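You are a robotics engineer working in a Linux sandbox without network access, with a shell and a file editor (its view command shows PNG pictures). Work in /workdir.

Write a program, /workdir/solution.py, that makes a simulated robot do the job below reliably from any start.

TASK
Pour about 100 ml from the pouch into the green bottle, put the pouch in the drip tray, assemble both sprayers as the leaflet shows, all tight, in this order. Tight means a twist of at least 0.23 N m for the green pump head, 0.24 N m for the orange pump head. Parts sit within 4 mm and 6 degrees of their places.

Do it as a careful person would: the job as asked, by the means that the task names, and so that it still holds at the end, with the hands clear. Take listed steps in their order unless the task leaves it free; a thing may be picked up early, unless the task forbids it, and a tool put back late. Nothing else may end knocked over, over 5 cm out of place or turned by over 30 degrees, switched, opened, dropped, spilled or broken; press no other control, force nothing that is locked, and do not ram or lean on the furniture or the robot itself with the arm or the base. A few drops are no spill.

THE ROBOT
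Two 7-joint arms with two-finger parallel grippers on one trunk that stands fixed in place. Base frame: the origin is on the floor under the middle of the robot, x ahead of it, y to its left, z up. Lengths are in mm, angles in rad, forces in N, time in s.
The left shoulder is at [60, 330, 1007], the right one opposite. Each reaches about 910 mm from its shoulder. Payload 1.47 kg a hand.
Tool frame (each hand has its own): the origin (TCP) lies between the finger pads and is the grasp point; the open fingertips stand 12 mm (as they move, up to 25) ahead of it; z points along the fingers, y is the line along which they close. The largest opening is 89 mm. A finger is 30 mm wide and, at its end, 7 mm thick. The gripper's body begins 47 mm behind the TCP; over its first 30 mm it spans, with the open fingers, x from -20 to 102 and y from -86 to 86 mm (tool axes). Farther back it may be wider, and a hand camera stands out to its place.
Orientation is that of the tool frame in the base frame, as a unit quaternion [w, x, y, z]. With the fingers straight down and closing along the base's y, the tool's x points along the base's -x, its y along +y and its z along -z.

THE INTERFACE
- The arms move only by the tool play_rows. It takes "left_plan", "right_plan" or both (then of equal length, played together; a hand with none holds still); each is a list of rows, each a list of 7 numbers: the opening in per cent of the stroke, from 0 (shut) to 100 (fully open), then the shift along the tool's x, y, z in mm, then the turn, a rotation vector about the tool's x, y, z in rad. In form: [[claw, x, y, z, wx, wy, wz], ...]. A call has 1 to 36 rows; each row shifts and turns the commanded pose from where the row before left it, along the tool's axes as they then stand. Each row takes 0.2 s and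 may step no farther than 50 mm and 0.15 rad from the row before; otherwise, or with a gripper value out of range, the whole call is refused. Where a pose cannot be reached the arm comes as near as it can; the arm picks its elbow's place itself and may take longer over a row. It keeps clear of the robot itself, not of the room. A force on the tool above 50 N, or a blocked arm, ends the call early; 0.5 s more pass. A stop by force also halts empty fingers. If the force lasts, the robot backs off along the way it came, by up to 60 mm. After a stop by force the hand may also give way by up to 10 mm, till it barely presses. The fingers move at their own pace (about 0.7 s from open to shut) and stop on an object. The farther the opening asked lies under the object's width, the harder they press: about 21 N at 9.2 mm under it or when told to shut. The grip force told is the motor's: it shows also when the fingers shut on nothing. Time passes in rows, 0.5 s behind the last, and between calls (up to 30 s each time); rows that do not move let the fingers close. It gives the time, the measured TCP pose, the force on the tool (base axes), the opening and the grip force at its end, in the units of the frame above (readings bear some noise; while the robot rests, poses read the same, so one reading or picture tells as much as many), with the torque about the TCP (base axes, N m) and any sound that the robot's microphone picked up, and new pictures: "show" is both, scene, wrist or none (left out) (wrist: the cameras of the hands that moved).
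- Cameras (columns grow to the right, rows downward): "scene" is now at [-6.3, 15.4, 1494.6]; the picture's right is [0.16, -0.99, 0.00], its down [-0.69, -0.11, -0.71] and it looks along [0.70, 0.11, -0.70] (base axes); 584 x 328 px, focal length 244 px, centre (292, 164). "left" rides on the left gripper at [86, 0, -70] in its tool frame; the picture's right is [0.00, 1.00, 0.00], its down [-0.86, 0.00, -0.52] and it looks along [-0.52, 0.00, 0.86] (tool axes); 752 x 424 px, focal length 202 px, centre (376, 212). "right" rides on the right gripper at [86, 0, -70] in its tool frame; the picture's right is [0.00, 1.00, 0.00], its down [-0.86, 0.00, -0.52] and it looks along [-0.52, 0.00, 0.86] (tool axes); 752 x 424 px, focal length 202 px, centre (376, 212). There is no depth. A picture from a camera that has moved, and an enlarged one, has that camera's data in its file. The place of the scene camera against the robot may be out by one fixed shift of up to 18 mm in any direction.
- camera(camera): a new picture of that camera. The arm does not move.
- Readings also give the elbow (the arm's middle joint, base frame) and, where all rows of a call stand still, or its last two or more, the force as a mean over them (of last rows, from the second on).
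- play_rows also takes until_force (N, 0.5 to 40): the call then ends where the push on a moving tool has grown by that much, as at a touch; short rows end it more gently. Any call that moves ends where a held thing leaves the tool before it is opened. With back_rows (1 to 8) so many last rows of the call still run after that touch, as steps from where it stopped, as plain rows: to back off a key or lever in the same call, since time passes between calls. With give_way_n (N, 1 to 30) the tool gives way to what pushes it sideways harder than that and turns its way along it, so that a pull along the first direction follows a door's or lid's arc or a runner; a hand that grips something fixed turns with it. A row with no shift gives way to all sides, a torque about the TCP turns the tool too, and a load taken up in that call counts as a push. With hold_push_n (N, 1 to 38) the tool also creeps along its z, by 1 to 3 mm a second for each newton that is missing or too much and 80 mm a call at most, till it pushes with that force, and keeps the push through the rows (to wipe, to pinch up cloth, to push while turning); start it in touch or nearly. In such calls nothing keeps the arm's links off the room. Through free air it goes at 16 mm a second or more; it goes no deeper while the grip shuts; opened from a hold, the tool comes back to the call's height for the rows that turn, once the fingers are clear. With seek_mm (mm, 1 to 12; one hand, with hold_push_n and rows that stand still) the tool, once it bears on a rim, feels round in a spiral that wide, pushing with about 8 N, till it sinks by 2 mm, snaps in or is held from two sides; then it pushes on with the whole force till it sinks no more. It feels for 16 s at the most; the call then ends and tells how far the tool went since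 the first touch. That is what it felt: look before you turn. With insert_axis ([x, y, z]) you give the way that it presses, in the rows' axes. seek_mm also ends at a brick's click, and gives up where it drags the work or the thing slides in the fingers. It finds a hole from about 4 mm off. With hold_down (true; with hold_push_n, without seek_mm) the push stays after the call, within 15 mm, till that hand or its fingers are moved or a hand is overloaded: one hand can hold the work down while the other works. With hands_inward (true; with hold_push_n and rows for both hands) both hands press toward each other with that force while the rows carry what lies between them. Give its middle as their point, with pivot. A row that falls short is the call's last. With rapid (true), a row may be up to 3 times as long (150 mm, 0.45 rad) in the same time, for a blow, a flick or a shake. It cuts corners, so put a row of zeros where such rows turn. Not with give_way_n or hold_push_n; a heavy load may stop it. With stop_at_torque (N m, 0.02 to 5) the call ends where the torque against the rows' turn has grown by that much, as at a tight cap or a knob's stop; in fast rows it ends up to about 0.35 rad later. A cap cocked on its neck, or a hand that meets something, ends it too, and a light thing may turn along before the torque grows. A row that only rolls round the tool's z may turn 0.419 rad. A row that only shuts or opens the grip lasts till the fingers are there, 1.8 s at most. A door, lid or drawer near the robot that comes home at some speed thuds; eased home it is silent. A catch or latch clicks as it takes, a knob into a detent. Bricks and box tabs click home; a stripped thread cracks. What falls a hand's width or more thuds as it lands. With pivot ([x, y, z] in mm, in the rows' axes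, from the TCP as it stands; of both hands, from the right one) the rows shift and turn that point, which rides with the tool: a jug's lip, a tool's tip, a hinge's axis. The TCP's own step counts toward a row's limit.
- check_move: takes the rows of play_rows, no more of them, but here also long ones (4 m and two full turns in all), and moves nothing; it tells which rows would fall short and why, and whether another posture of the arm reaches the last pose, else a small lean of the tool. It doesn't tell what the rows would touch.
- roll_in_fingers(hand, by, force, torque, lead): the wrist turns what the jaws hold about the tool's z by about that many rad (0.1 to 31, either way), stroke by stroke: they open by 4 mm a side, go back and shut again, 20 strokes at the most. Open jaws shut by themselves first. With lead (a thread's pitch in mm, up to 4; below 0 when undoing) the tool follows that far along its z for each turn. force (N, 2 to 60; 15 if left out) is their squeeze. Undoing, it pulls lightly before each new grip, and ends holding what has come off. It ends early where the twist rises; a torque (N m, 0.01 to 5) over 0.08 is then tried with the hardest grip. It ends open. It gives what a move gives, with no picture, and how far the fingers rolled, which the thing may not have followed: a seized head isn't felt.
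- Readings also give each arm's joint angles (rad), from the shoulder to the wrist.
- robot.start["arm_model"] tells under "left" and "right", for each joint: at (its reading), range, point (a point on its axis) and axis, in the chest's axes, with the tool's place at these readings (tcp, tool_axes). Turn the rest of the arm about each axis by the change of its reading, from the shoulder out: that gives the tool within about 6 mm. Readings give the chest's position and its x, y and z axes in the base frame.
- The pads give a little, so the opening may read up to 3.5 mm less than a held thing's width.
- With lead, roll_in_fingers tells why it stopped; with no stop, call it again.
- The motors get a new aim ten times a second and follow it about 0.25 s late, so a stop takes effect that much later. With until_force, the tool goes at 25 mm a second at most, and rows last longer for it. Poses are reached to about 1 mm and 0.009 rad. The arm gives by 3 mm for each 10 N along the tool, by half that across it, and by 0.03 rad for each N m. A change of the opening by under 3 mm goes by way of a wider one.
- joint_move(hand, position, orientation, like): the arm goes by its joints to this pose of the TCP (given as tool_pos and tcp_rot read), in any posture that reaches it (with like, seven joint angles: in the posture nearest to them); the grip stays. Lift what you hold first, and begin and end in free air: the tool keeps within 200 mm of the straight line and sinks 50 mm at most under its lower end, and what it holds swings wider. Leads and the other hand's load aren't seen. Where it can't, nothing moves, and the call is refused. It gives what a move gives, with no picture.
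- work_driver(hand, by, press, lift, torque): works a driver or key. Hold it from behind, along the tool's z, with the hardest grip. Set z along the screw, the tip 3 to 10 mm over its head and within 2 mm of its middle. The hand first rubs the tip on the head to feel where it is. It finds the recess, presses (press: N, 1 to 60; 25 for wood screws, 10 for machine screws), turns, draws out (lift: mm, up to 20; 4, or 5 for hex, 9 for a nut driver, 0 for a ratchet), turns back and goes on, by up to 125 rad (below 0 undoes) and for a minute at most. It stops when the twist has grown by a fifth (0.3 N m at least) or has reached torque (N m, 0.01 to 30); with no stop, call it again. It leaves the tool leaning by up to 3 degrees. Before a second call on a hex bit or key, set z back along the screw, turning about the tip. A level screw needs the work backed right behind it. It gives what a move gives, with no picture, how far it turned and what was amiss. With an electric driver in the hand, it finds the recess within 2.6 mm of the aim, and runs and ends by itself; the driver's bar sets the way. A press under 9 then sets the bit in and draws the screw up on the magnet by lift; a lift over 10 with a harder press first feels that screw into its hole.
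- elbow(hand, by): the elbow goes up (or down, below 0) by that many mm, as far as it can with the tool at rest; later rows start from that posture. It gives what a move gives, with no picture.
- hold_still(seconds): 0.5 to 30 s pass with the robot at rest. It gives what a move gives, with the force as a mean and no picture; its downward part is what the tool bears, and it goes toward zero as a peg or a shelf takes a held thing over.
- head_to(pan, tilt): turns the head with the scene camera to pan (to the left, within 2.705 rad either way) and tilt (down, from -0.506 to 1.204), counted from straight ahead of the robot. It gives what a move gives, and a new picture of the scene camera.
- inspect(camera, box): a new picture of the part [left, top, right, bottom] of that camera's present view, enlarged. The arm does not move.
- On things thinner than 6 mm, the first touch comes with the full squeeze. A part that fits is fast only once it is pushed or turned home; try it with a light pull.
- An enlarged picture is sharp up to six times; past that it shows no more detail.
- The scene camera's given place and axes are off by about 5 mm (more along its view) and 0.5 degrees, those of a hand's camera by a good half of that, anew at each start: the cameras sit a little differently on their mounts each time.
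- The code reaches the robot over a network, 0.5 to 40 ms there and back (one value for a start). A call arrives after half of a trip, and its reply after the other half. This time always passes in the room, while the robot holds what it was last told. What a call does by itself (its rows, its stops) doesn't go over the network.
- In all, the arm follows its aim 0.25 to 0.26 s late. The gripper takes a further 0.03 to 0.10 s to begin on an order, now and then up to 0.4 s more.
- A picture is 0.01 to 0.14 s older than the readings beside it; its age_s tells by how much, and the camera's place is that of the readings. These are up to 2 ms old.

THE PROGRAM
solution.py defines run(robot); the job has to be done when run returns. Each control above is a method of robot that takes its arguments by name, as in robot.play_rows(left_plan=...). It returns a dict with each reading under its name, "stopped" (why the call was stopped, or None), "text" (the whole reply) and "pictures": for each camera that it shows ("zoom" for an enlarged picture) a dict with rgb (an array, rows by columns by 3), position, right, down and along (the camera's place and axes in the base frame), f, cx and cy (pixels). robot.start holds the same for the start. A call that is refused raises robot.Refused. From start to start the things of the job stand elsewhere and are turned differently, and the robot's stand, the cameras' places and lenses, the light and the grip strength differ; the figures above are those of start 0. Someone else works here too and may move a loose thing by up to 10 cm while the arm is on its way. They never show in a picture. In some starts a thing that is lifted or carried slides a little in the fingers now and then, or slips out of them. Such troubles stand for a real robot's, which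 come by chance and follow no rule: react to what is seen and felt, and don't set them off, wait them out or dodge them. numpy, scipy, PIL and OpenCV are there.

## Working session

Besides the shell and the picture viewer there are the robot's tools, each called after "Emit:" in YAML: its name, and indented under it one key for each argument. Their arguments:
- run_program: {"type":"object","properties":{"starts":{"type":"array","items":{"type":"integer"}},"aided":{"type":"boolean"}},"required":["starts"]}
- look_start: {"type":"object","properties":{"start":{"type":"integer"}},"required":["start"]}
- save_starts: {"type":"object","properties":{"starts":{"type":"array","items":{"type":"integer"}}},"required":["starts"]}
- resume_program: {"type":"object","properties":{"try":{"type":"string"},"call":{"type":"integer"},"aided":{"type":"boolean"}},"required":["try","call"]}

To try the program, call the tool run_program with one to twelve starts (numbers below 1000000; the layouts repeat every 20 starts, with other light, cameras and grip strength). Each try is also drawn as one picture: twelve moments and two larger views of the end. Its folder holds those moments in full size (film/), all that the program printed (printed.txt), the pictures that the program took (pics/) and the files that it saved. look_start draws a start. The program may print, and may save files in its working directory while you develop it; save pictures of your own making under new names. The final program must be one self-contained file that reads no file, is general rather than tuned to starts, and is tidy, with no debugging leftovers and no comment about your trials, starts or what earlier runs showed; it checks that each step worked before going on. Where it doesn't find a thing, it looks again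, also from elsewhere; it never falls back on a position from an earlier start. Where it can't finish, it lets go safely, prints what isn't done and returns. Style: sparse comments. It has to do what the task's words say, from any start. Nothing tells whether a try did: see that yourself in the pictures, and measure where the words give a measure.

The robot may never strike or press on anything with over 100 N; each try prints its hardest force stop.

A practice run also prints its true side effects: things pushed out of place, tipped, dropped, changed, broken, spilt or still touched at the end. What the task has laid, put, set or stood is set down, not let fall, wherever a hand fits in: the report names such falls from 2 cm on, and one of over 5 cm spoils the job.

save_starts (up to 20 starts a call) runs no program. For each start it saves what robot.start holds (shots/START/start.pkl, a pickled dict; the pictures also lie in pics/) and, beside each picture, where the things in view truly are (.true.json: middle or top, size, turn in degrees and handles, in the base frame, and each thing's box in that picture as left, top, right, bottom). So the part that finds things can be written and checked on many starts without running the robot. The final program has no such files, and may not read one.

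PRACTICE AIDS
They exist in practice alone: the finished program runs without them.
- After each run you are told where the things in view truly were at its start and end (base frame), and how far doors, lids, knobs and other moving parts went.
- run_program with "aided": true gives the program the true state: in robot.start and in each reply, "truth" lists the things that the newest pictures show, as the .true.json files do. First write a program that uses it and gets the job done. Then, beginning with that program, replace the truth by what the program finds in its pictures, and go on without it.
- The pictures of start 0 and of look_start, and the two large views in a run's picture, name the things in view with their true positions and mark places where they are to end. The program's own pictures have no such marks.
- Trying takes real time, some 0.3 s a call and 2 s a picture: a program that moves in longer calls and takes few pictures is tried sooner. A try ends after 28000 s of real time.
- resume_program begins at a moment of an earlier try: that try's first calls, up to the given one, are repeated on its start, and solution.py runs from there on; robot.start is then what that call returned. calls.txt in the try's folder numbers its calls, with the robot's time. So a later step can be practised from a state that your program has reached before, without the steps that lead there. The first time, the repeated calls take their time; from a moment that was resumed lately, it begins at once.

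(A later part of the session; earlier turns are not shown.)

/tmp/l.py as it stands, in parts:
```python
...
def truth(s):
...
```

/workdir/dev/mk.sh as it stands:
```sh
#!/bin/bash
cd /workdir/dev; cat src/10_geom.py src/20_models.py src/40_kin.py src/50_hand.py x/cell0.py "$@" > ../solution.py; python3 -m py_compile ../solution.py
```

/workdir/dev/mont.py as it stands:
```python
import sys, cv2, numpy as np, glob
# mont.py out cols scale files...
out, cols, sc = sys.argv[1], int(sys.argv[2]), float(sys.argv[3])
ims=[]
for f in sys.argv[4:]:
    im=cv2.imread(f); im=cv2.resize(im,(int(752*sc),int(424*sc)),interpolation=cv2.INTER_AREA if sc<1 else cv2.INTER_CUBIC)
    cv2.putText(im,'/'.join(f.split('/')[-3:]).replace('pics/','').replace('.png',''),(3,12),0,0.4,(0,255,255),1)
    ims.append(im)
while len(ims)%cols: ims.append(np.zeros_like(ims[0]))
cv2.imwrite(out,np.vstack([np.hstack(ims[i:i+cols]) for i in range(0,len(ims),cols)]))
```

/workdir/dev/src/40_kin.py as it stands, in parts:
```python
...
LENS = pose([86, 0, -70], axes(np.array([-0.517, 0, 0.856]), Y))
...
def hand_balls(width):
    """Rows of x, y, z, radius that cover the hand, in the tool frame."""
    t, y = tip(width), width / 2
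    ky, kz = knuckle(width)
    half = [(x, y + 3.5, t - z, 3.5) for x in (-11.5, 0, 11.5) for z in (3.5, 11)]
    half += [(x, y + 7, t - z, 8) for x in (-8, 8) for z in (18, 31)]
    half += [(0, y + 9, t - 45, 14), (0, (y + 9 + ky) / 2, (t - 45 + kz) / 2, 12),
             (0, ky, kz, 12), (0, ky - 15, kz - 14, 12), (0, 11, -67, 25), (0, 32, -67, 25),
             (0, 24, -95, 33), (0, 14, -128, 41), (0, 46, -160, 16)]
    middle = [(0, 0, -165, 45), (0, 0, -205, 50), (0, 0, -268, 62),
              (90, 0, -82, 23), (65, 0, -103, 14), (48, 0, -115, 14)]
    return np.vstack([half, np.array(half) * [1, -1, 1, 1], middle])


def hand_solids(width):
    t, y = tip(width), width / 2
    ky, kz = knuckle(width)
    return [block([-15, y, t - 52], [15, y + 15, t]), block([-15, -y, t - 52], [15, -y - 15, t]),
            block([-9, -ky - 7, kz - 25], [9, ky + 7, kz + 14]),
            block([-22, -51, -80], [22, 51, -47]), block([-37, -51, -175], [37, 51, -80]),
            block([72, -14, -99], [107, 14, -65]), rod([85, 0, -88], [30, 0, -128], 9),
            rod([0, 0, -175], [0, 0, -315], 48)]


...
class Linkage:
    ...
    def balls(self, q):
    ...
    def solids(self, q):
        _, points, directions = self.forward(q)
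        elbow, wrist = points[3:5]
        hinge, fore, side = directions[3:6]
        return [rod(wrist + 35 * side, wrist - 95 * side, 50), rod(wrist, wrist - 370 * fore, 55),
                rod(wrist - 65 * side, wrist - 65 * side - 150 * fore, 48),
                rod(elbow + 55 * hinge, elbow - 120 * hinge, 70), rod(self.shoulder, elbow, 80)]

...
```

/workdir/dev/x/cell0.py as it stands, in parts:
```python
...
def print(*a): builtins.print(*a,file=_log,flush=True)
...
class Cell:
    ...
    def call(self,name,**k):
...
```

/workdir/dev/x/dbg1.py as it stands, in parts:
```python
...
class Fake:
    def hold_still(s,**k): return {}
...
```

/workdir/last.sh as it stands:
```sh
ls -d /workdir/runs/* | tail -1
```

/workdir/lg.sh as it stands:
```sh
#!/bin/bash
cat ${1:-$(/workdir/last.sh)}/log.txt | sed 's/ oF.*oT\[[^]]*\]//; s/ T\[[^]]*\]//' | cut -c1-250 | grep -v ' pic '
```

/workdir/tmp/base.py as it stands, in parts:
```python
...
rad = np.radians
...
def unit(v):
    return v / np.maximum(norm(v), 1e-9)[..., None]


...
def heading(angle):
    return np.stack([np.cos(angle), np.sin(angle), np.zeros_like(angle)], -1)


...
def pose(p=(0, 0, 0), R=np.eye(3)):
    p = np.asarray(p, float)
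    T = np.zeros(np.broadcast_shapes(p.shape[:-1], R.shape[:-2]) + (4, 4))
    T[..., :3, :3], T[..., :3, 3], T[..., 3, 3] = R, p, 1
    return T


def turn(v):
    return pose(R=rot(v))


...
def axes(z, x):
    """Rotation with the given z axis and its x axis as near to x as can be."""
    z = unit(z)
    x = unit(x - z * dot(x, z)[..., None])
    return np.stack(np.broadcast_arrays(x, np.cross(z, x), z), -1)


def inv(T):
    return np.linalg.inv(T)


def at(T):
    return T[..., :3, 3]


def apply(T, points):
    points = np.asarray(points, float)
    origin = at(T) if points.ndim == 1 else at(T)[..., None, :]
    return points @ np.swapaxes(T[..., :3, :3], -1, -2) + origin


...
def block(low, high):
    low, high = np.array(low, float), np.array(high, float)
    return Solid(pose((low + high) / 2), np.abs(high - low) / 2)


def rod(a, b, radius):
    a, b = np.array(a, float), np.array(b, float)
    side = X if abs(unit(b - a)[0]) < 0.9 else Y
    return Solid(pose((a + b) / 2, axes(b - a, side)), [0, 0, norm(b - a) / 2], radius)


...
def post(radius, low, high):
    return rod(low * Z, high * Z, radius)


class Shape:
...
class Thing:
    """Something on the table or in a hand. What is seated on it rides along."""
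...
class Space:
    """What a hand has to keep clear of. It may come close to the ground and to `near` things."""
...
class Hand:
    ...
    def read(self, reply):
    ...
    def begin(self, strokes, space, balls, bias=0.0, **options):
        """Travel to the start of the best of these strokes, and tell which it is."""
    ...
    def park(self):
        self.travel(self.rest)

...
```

View /workdir/tmp/m.png

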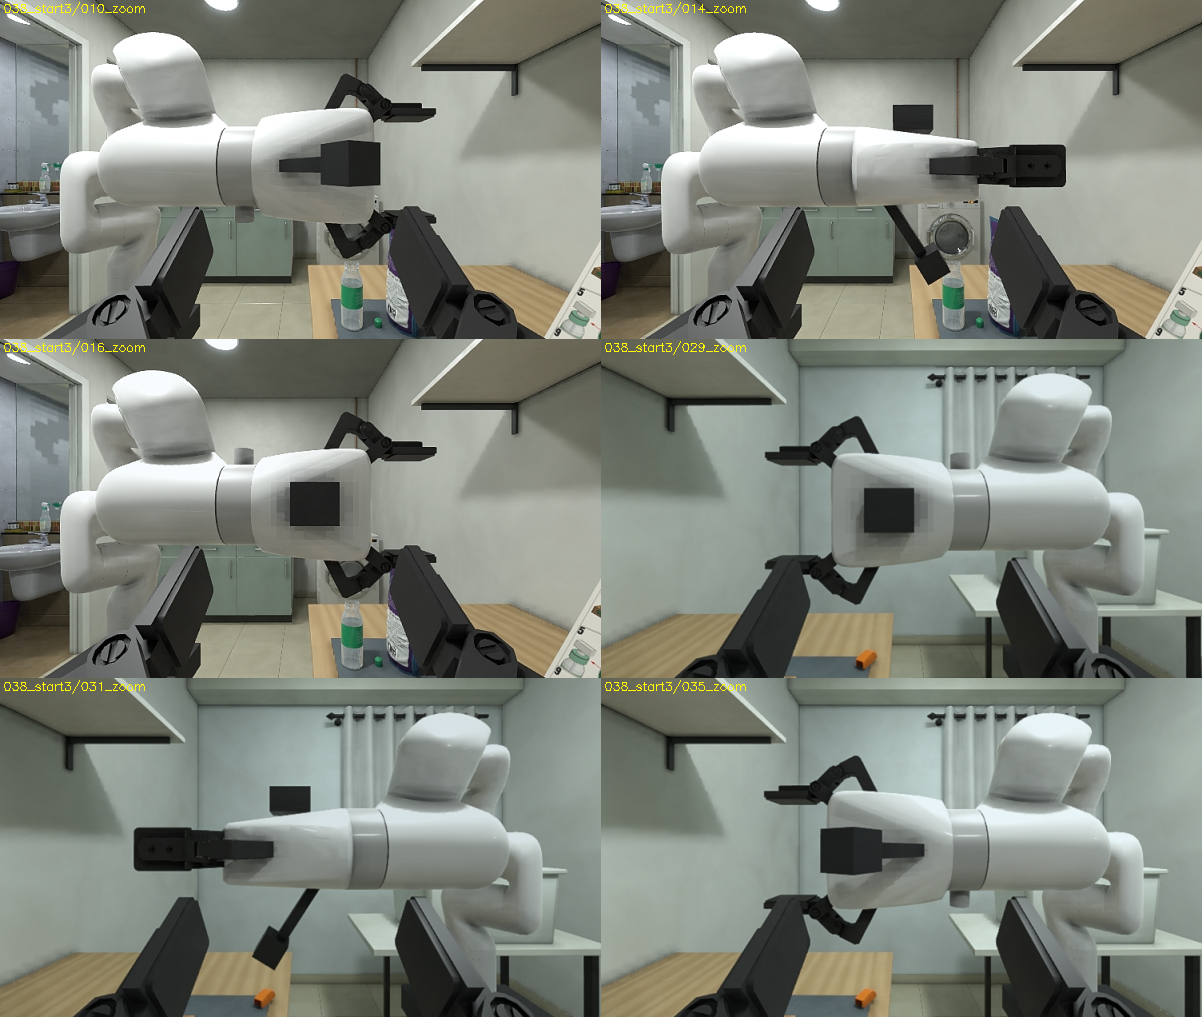

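```bash
cd /workdir/dev; python3 - <<'E'
s=open('src/40_kin.py').read()
s=s.replace("(0, 24, -95, 33), (0, 14, -128, 41), (0, 46, -160, 16)]","(0, 24, -95, 33), (0, 14, -128, 41), (0, 46, -160, 16), (-44, 6, -97, 15),\n             (-44, 6, -113, 15)]")
s=s.replace("            rod([0, 0, -175], [0, 0, -315], 48)]","            block([-57, -16, -123], [0, 16, -87]), rod([0, 0, -175], [0, 0, -315], 48)]")
open('src/40_kin.py','w').write(s)
E
cat > x/p14.py <<'E'
def viewpoints(point, distance, bearings, dips):
    az, el = rad(np.array(list(itertools.product(bearings, dips)), float)).T
    d = heading(az) * np.cos(el)[:, None] - np.outer(np.sin(el), Z)
    return pose(point - distance * d, axes(d, heading(az - np.pi / 2))) @ turn(-0.38 * X) @ inv(LENS)
def blocked(eye, points, solids):
    hit = np.zeros(np.broadcast_shapes(eye.shape, points.shape)[:-1], bool)
    for s in solids:
        a, b = ((p - at(s.T)) @ s.T[:3, :3] for p in (eye, points))
        half = s.half + s.radius * (X + Y)
        t = (np.multiply.outer([-1, 1], half + 0 * (a + b)) - a) / (b - a + 1e-9)
        hit |= np.maximum(t.min(0).max(-1), 0) < np.minimum(t.max(0).min(-1), 1)
    return hit
def run(robot):
    c=Cell.__new__(Cell); c.robot=robot; c.n=0; c.truth={}
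    c.left,c.right=c.hands=[Hand(c,n,robot.start) for n in ('left','right')]
    c.left.other,c.right.other=c.right,c.left
    c.things=[]; c.mat=Thing('mat'); c.unseen=[block([460,-900,740],[1000,900,1010])]
    seen=list(robot.start['truth']); out=[]
    def shot(h,box,tag):
        r=c.call('inspect',camera=h.name,box=[float(x) for x in box]); seen.extend(r['truth'])
        p=dict(r['pictures']['zoom']); p['rgb']=cv2.imencode('.png',np.asarray(p['rgb']))[1]
        out.append(dict(pic=p,tag=tag,hand=h.name,state={g.name:(g.T,g.q,g.width) for g in c.hands}))
    for h in c.hands: h.park()
    for h in c.hands:
        for y,az,el in ((560,0,85),(520,45,55),(330,0,55),(330,0,85),(400,-80,60),(110,0,85),(100,-45,55),(-60,-80,60)):
            E=viewpoints(np.array([680,y*h.side,750.]),480,[az*h.side],[el])
            try: h.begin(E[:,None],Space(h),h.balls())
            except Trouble as e: print('==',h.name,y,az,el,e); continue
            shot(h,[167,0,585,236],'survey')
        h.park()
    uniq={(t['name'],round(t.get('centre',[0,0])[1]/20) if t['name']=='dip tube' else 0):t for t in seen}
    robot.start['truth']=list(uniq.values()); robot.start.update({k:v for k,v in robot.hold_still(seconds=.5).items() if k!='truth'})
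    c=Cell(robot); c.n=0
    for th in sorted(c.by.values(),key=lambda t:at(t.T)[1]):
        if th.kind in('stand',) or str(th)=='orange tube': continue
        t=c.truth[th.key]; P=np.array(t.get('centre',t.get('top')),float)
        if t.get('tilt',0)>30 and th.kind=='bottle': th.shape=Shape([post(80,50,105)])
    for th in sorted(c.by.values(),key=lambda t:at(t.T)[1]):
        if th.kind in('stand',) or str(th)=='orange tube': continue
        t=c.truth[th.key]; P=np.array(t.get('centre',t.get('top')),float)+{'tube':70,'pouch':50}.get(th.kind,0)*Z
        size={'pouch':150,'holder':140,'tray':110,'bottle':100,'tube':80}.get(th.kind,48); dist=260 if size<100 else 330
        h=c.left if P[1]>0 else c.right; h.other.park()
        E=viewpoints(P,dist,range(-120,121,30),(35,55,80)); eye=at(E@LENS); d=unit(eye-P)
        pts=P+np.vstack([np.eye(3),-np.eye(3)[:2]])*min(size/2,30)
        bias=3*blocked(eye[:,None],pts,[s for o in c.things if o not in(th,c.mat) and not (th.kind=='tube' and o.kind=='stand') for s in o.solids()]).sum(1)*1.
        for k in range(3):
            try: i=h.begin(E[:,None],Space(h),h.balls(),bias,least=12)
            except Trouble as e: print('==',th,e); break
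            bias=bias+8*np.maximum(d@d[i]-.5,0)*2
            m=apply(inv(h.T@LENS),P); u,v=376+202.2*m[:2]/m[2]-[0,164]; hh=np.clip(202.2*size/m[2],212/6,212); w=hh*752/424
            u=np.clip(u,w,752-w); v=np.clip(v,hh,424-hh); shot(h,(u-w,v-hh,u+w,v+hh),str(th))
    pickle.dump((out,c.truth),open('data.pkl','wb'))
E
./mk.sh x/p14.py; df -h /workdir | tail -1; python3 -c "import cv2;print(cv2.__version__, cv2.SIFT_create())"; free -g | head -2
```

```text
/dev/vda        252G  1.8G   80G   3% /
4.12.0 < cv2.SIFT 0x7fcc1e358c10>
               total        used        free      shared  buff/cache   available
Mem:               3           0           3           0           0           3
```

Emit:
run_program:
  starts: [21]
  aided: true

```text
start 21: the program crashed; ended at 53 s after 37 calls; force stops 0; side effects: none; picture: runs/039_start21/film.png
truly, at the start (base frame, mm): pouch middle [698.0, 378.0, 874.0], turned 85.0 degrees; green bottle middle [775.0, 120.0, 824.0], turned -78.0 degrees; spray drip top [800.0, 300.0, 753.0], turned -90.0 degrees; bottle holder middle [653.0, 31.0, 768.0], turned -89.0 degrees; dip tube middle [710.0, -244.0, 848.0], turned -90.0 degrees; orange bottle middle [607.0, -307.0, 824.0], turned 68.0 degrees; dip tube middle [710.0, -296.0, 848.0], turned -90.0 degrees; green pump head middle [571.0, 539.0, 757.0], turned -166.0 degrees; green trigger lever middle [507.0, 71.0, 747.0], turned -95.0 degrees; green nozzle middle [694.0, 270.0, 757.0], turned 97.0 degrees; green sprayer hood middle [581.0, 254.0, 761.0], turned -105.0 degrees; orange pump head middle [641.0, -392.0, 775.0], turned 97.0 degrees; orange trigger lever middle [498.0, 221.0, 747.0], turned 93.0 degrees; orange nozzle middle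 [577.0, -57.0, 757.0], turned -18.0 degrees; orange sprayer hood middle [499.0, -306.0, 752.0], turned -87.0 degrees
truly, at the end (base frame, mm): pouch middle [698.0, 378.0, 874.0], turned 85.0 degrees; green bottle middle [775.0, 120.0, 824.0], turned -78.0 degrees; spray drip top [800.0, 300.0, 753.0], turned -90.0 degrees; bottle holder middle [653.0, 31.0, 768.0], turned -89.0 degrees; dip tube middle [710.0, -244.0, 848.0], turned -90.0 degrees; orange bottle middle [607.0, -307.0, 824.0], turned 68.0 degrees; dip tube middle [710.0, -296.0, 848.0], turned -90.0 degrees; green pump head middle [571.0, 539.0, 757.0], turned -166.0 degrees; green trigger lever middle [507.0, 71.0, 747.0], turned -95.0 degrees; green nozzle middle [694.0, 270.0, 757.0], turned 97.0 degrees; green sprayer hood middle [581.0, 254.0, 761.0], turned -105.0 degrees; orange pump head middle [641.0, -392.0, 775.0], turned 97.0 degrees; orange trigger lever middle [498.0, 221.0, 747.0], turned 93.0 degrees; orange nozzle middle [577.0, -57.0, 757.0], turned -18.0 degrees; orange sprayer hood middle [499.0, -306.0, 752.0], turned -87.0 degrees
Traceback (most recent call last):
  File "solution.py", line 839, in run
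    c=Cell(robot); c.n=0
  File "solution.py", line 707, in __init__
    kind=[a for a,b in {**NAMES,'holder':'holder','pouch':'pouch','tube':'tube','tray':'drip'}.items() if k.endswith(b)][0]
         ~~~~~~~~~~~~~~~~~~~~~~~~~~~~~~~~~~~~~~~~~~~~~~~~~~~~~~~~~~~~~~~~~~~~~~~~~~~~~~~~~~~~~~~~~~~~~~~~~~~~~~~~~~~~~~~^^^
IndexError: list index out of range
```

```bash
cd /workdir; grep == $(./last.sh)/log.txt; ./lg.sh | tail -2; ls -la $(./last.sh)
```

```text
== left 400 -80 60 the left arm has no room or reach
== right 400 -80 60 the right arm has no room or reach
#34 t=49.4 joint r p[ 635.  -198.1 1057.1] F[-0.4  1.   0.5] w88.9 
#36 t=51.9 joint r p[ 434.  -534.7 1159.1] F[ 0.2  0.2 -0.3] w88.9 
total 1332
drwxr-xr-x  4 agent agent    4096 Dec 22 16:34 .
drwxr-xr-x 48 agent agent    4096 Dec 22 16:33 ..
-rw-r--r--  1 agent agent     720 Jan  1  1970 calls.txt
drwxr-xr-x  2 agent agent    4096 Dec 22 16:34 film
-rw-r--r--  1 agent agent 1292900 Jan  1  1970 film.png
-rw-r--r--  1 agent agent    2887 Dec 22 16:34 log.txt
drwxr-xr-x  2 agent agent    4096 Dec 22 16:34 pics
-rw-r--r--  1 agent agent     644 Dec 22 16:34 printed.txt
-rw-r--r--  1 agent agent   39364 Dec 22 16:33 solution.py
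```

```bash
cd /workdir/dev; sed -i "s/for t in seen}/for t in seen if t['name']!='tube stand'}/; s/(400,-80,60)/(330,-70,68)/" x/p14.py; ./mk.sh x/p14.py; cd ..; python3 dev/mont.py tmp/m.png 3 0.55 $(./last.sh)/pics/*zoom.png
```

```text
(no output)
```

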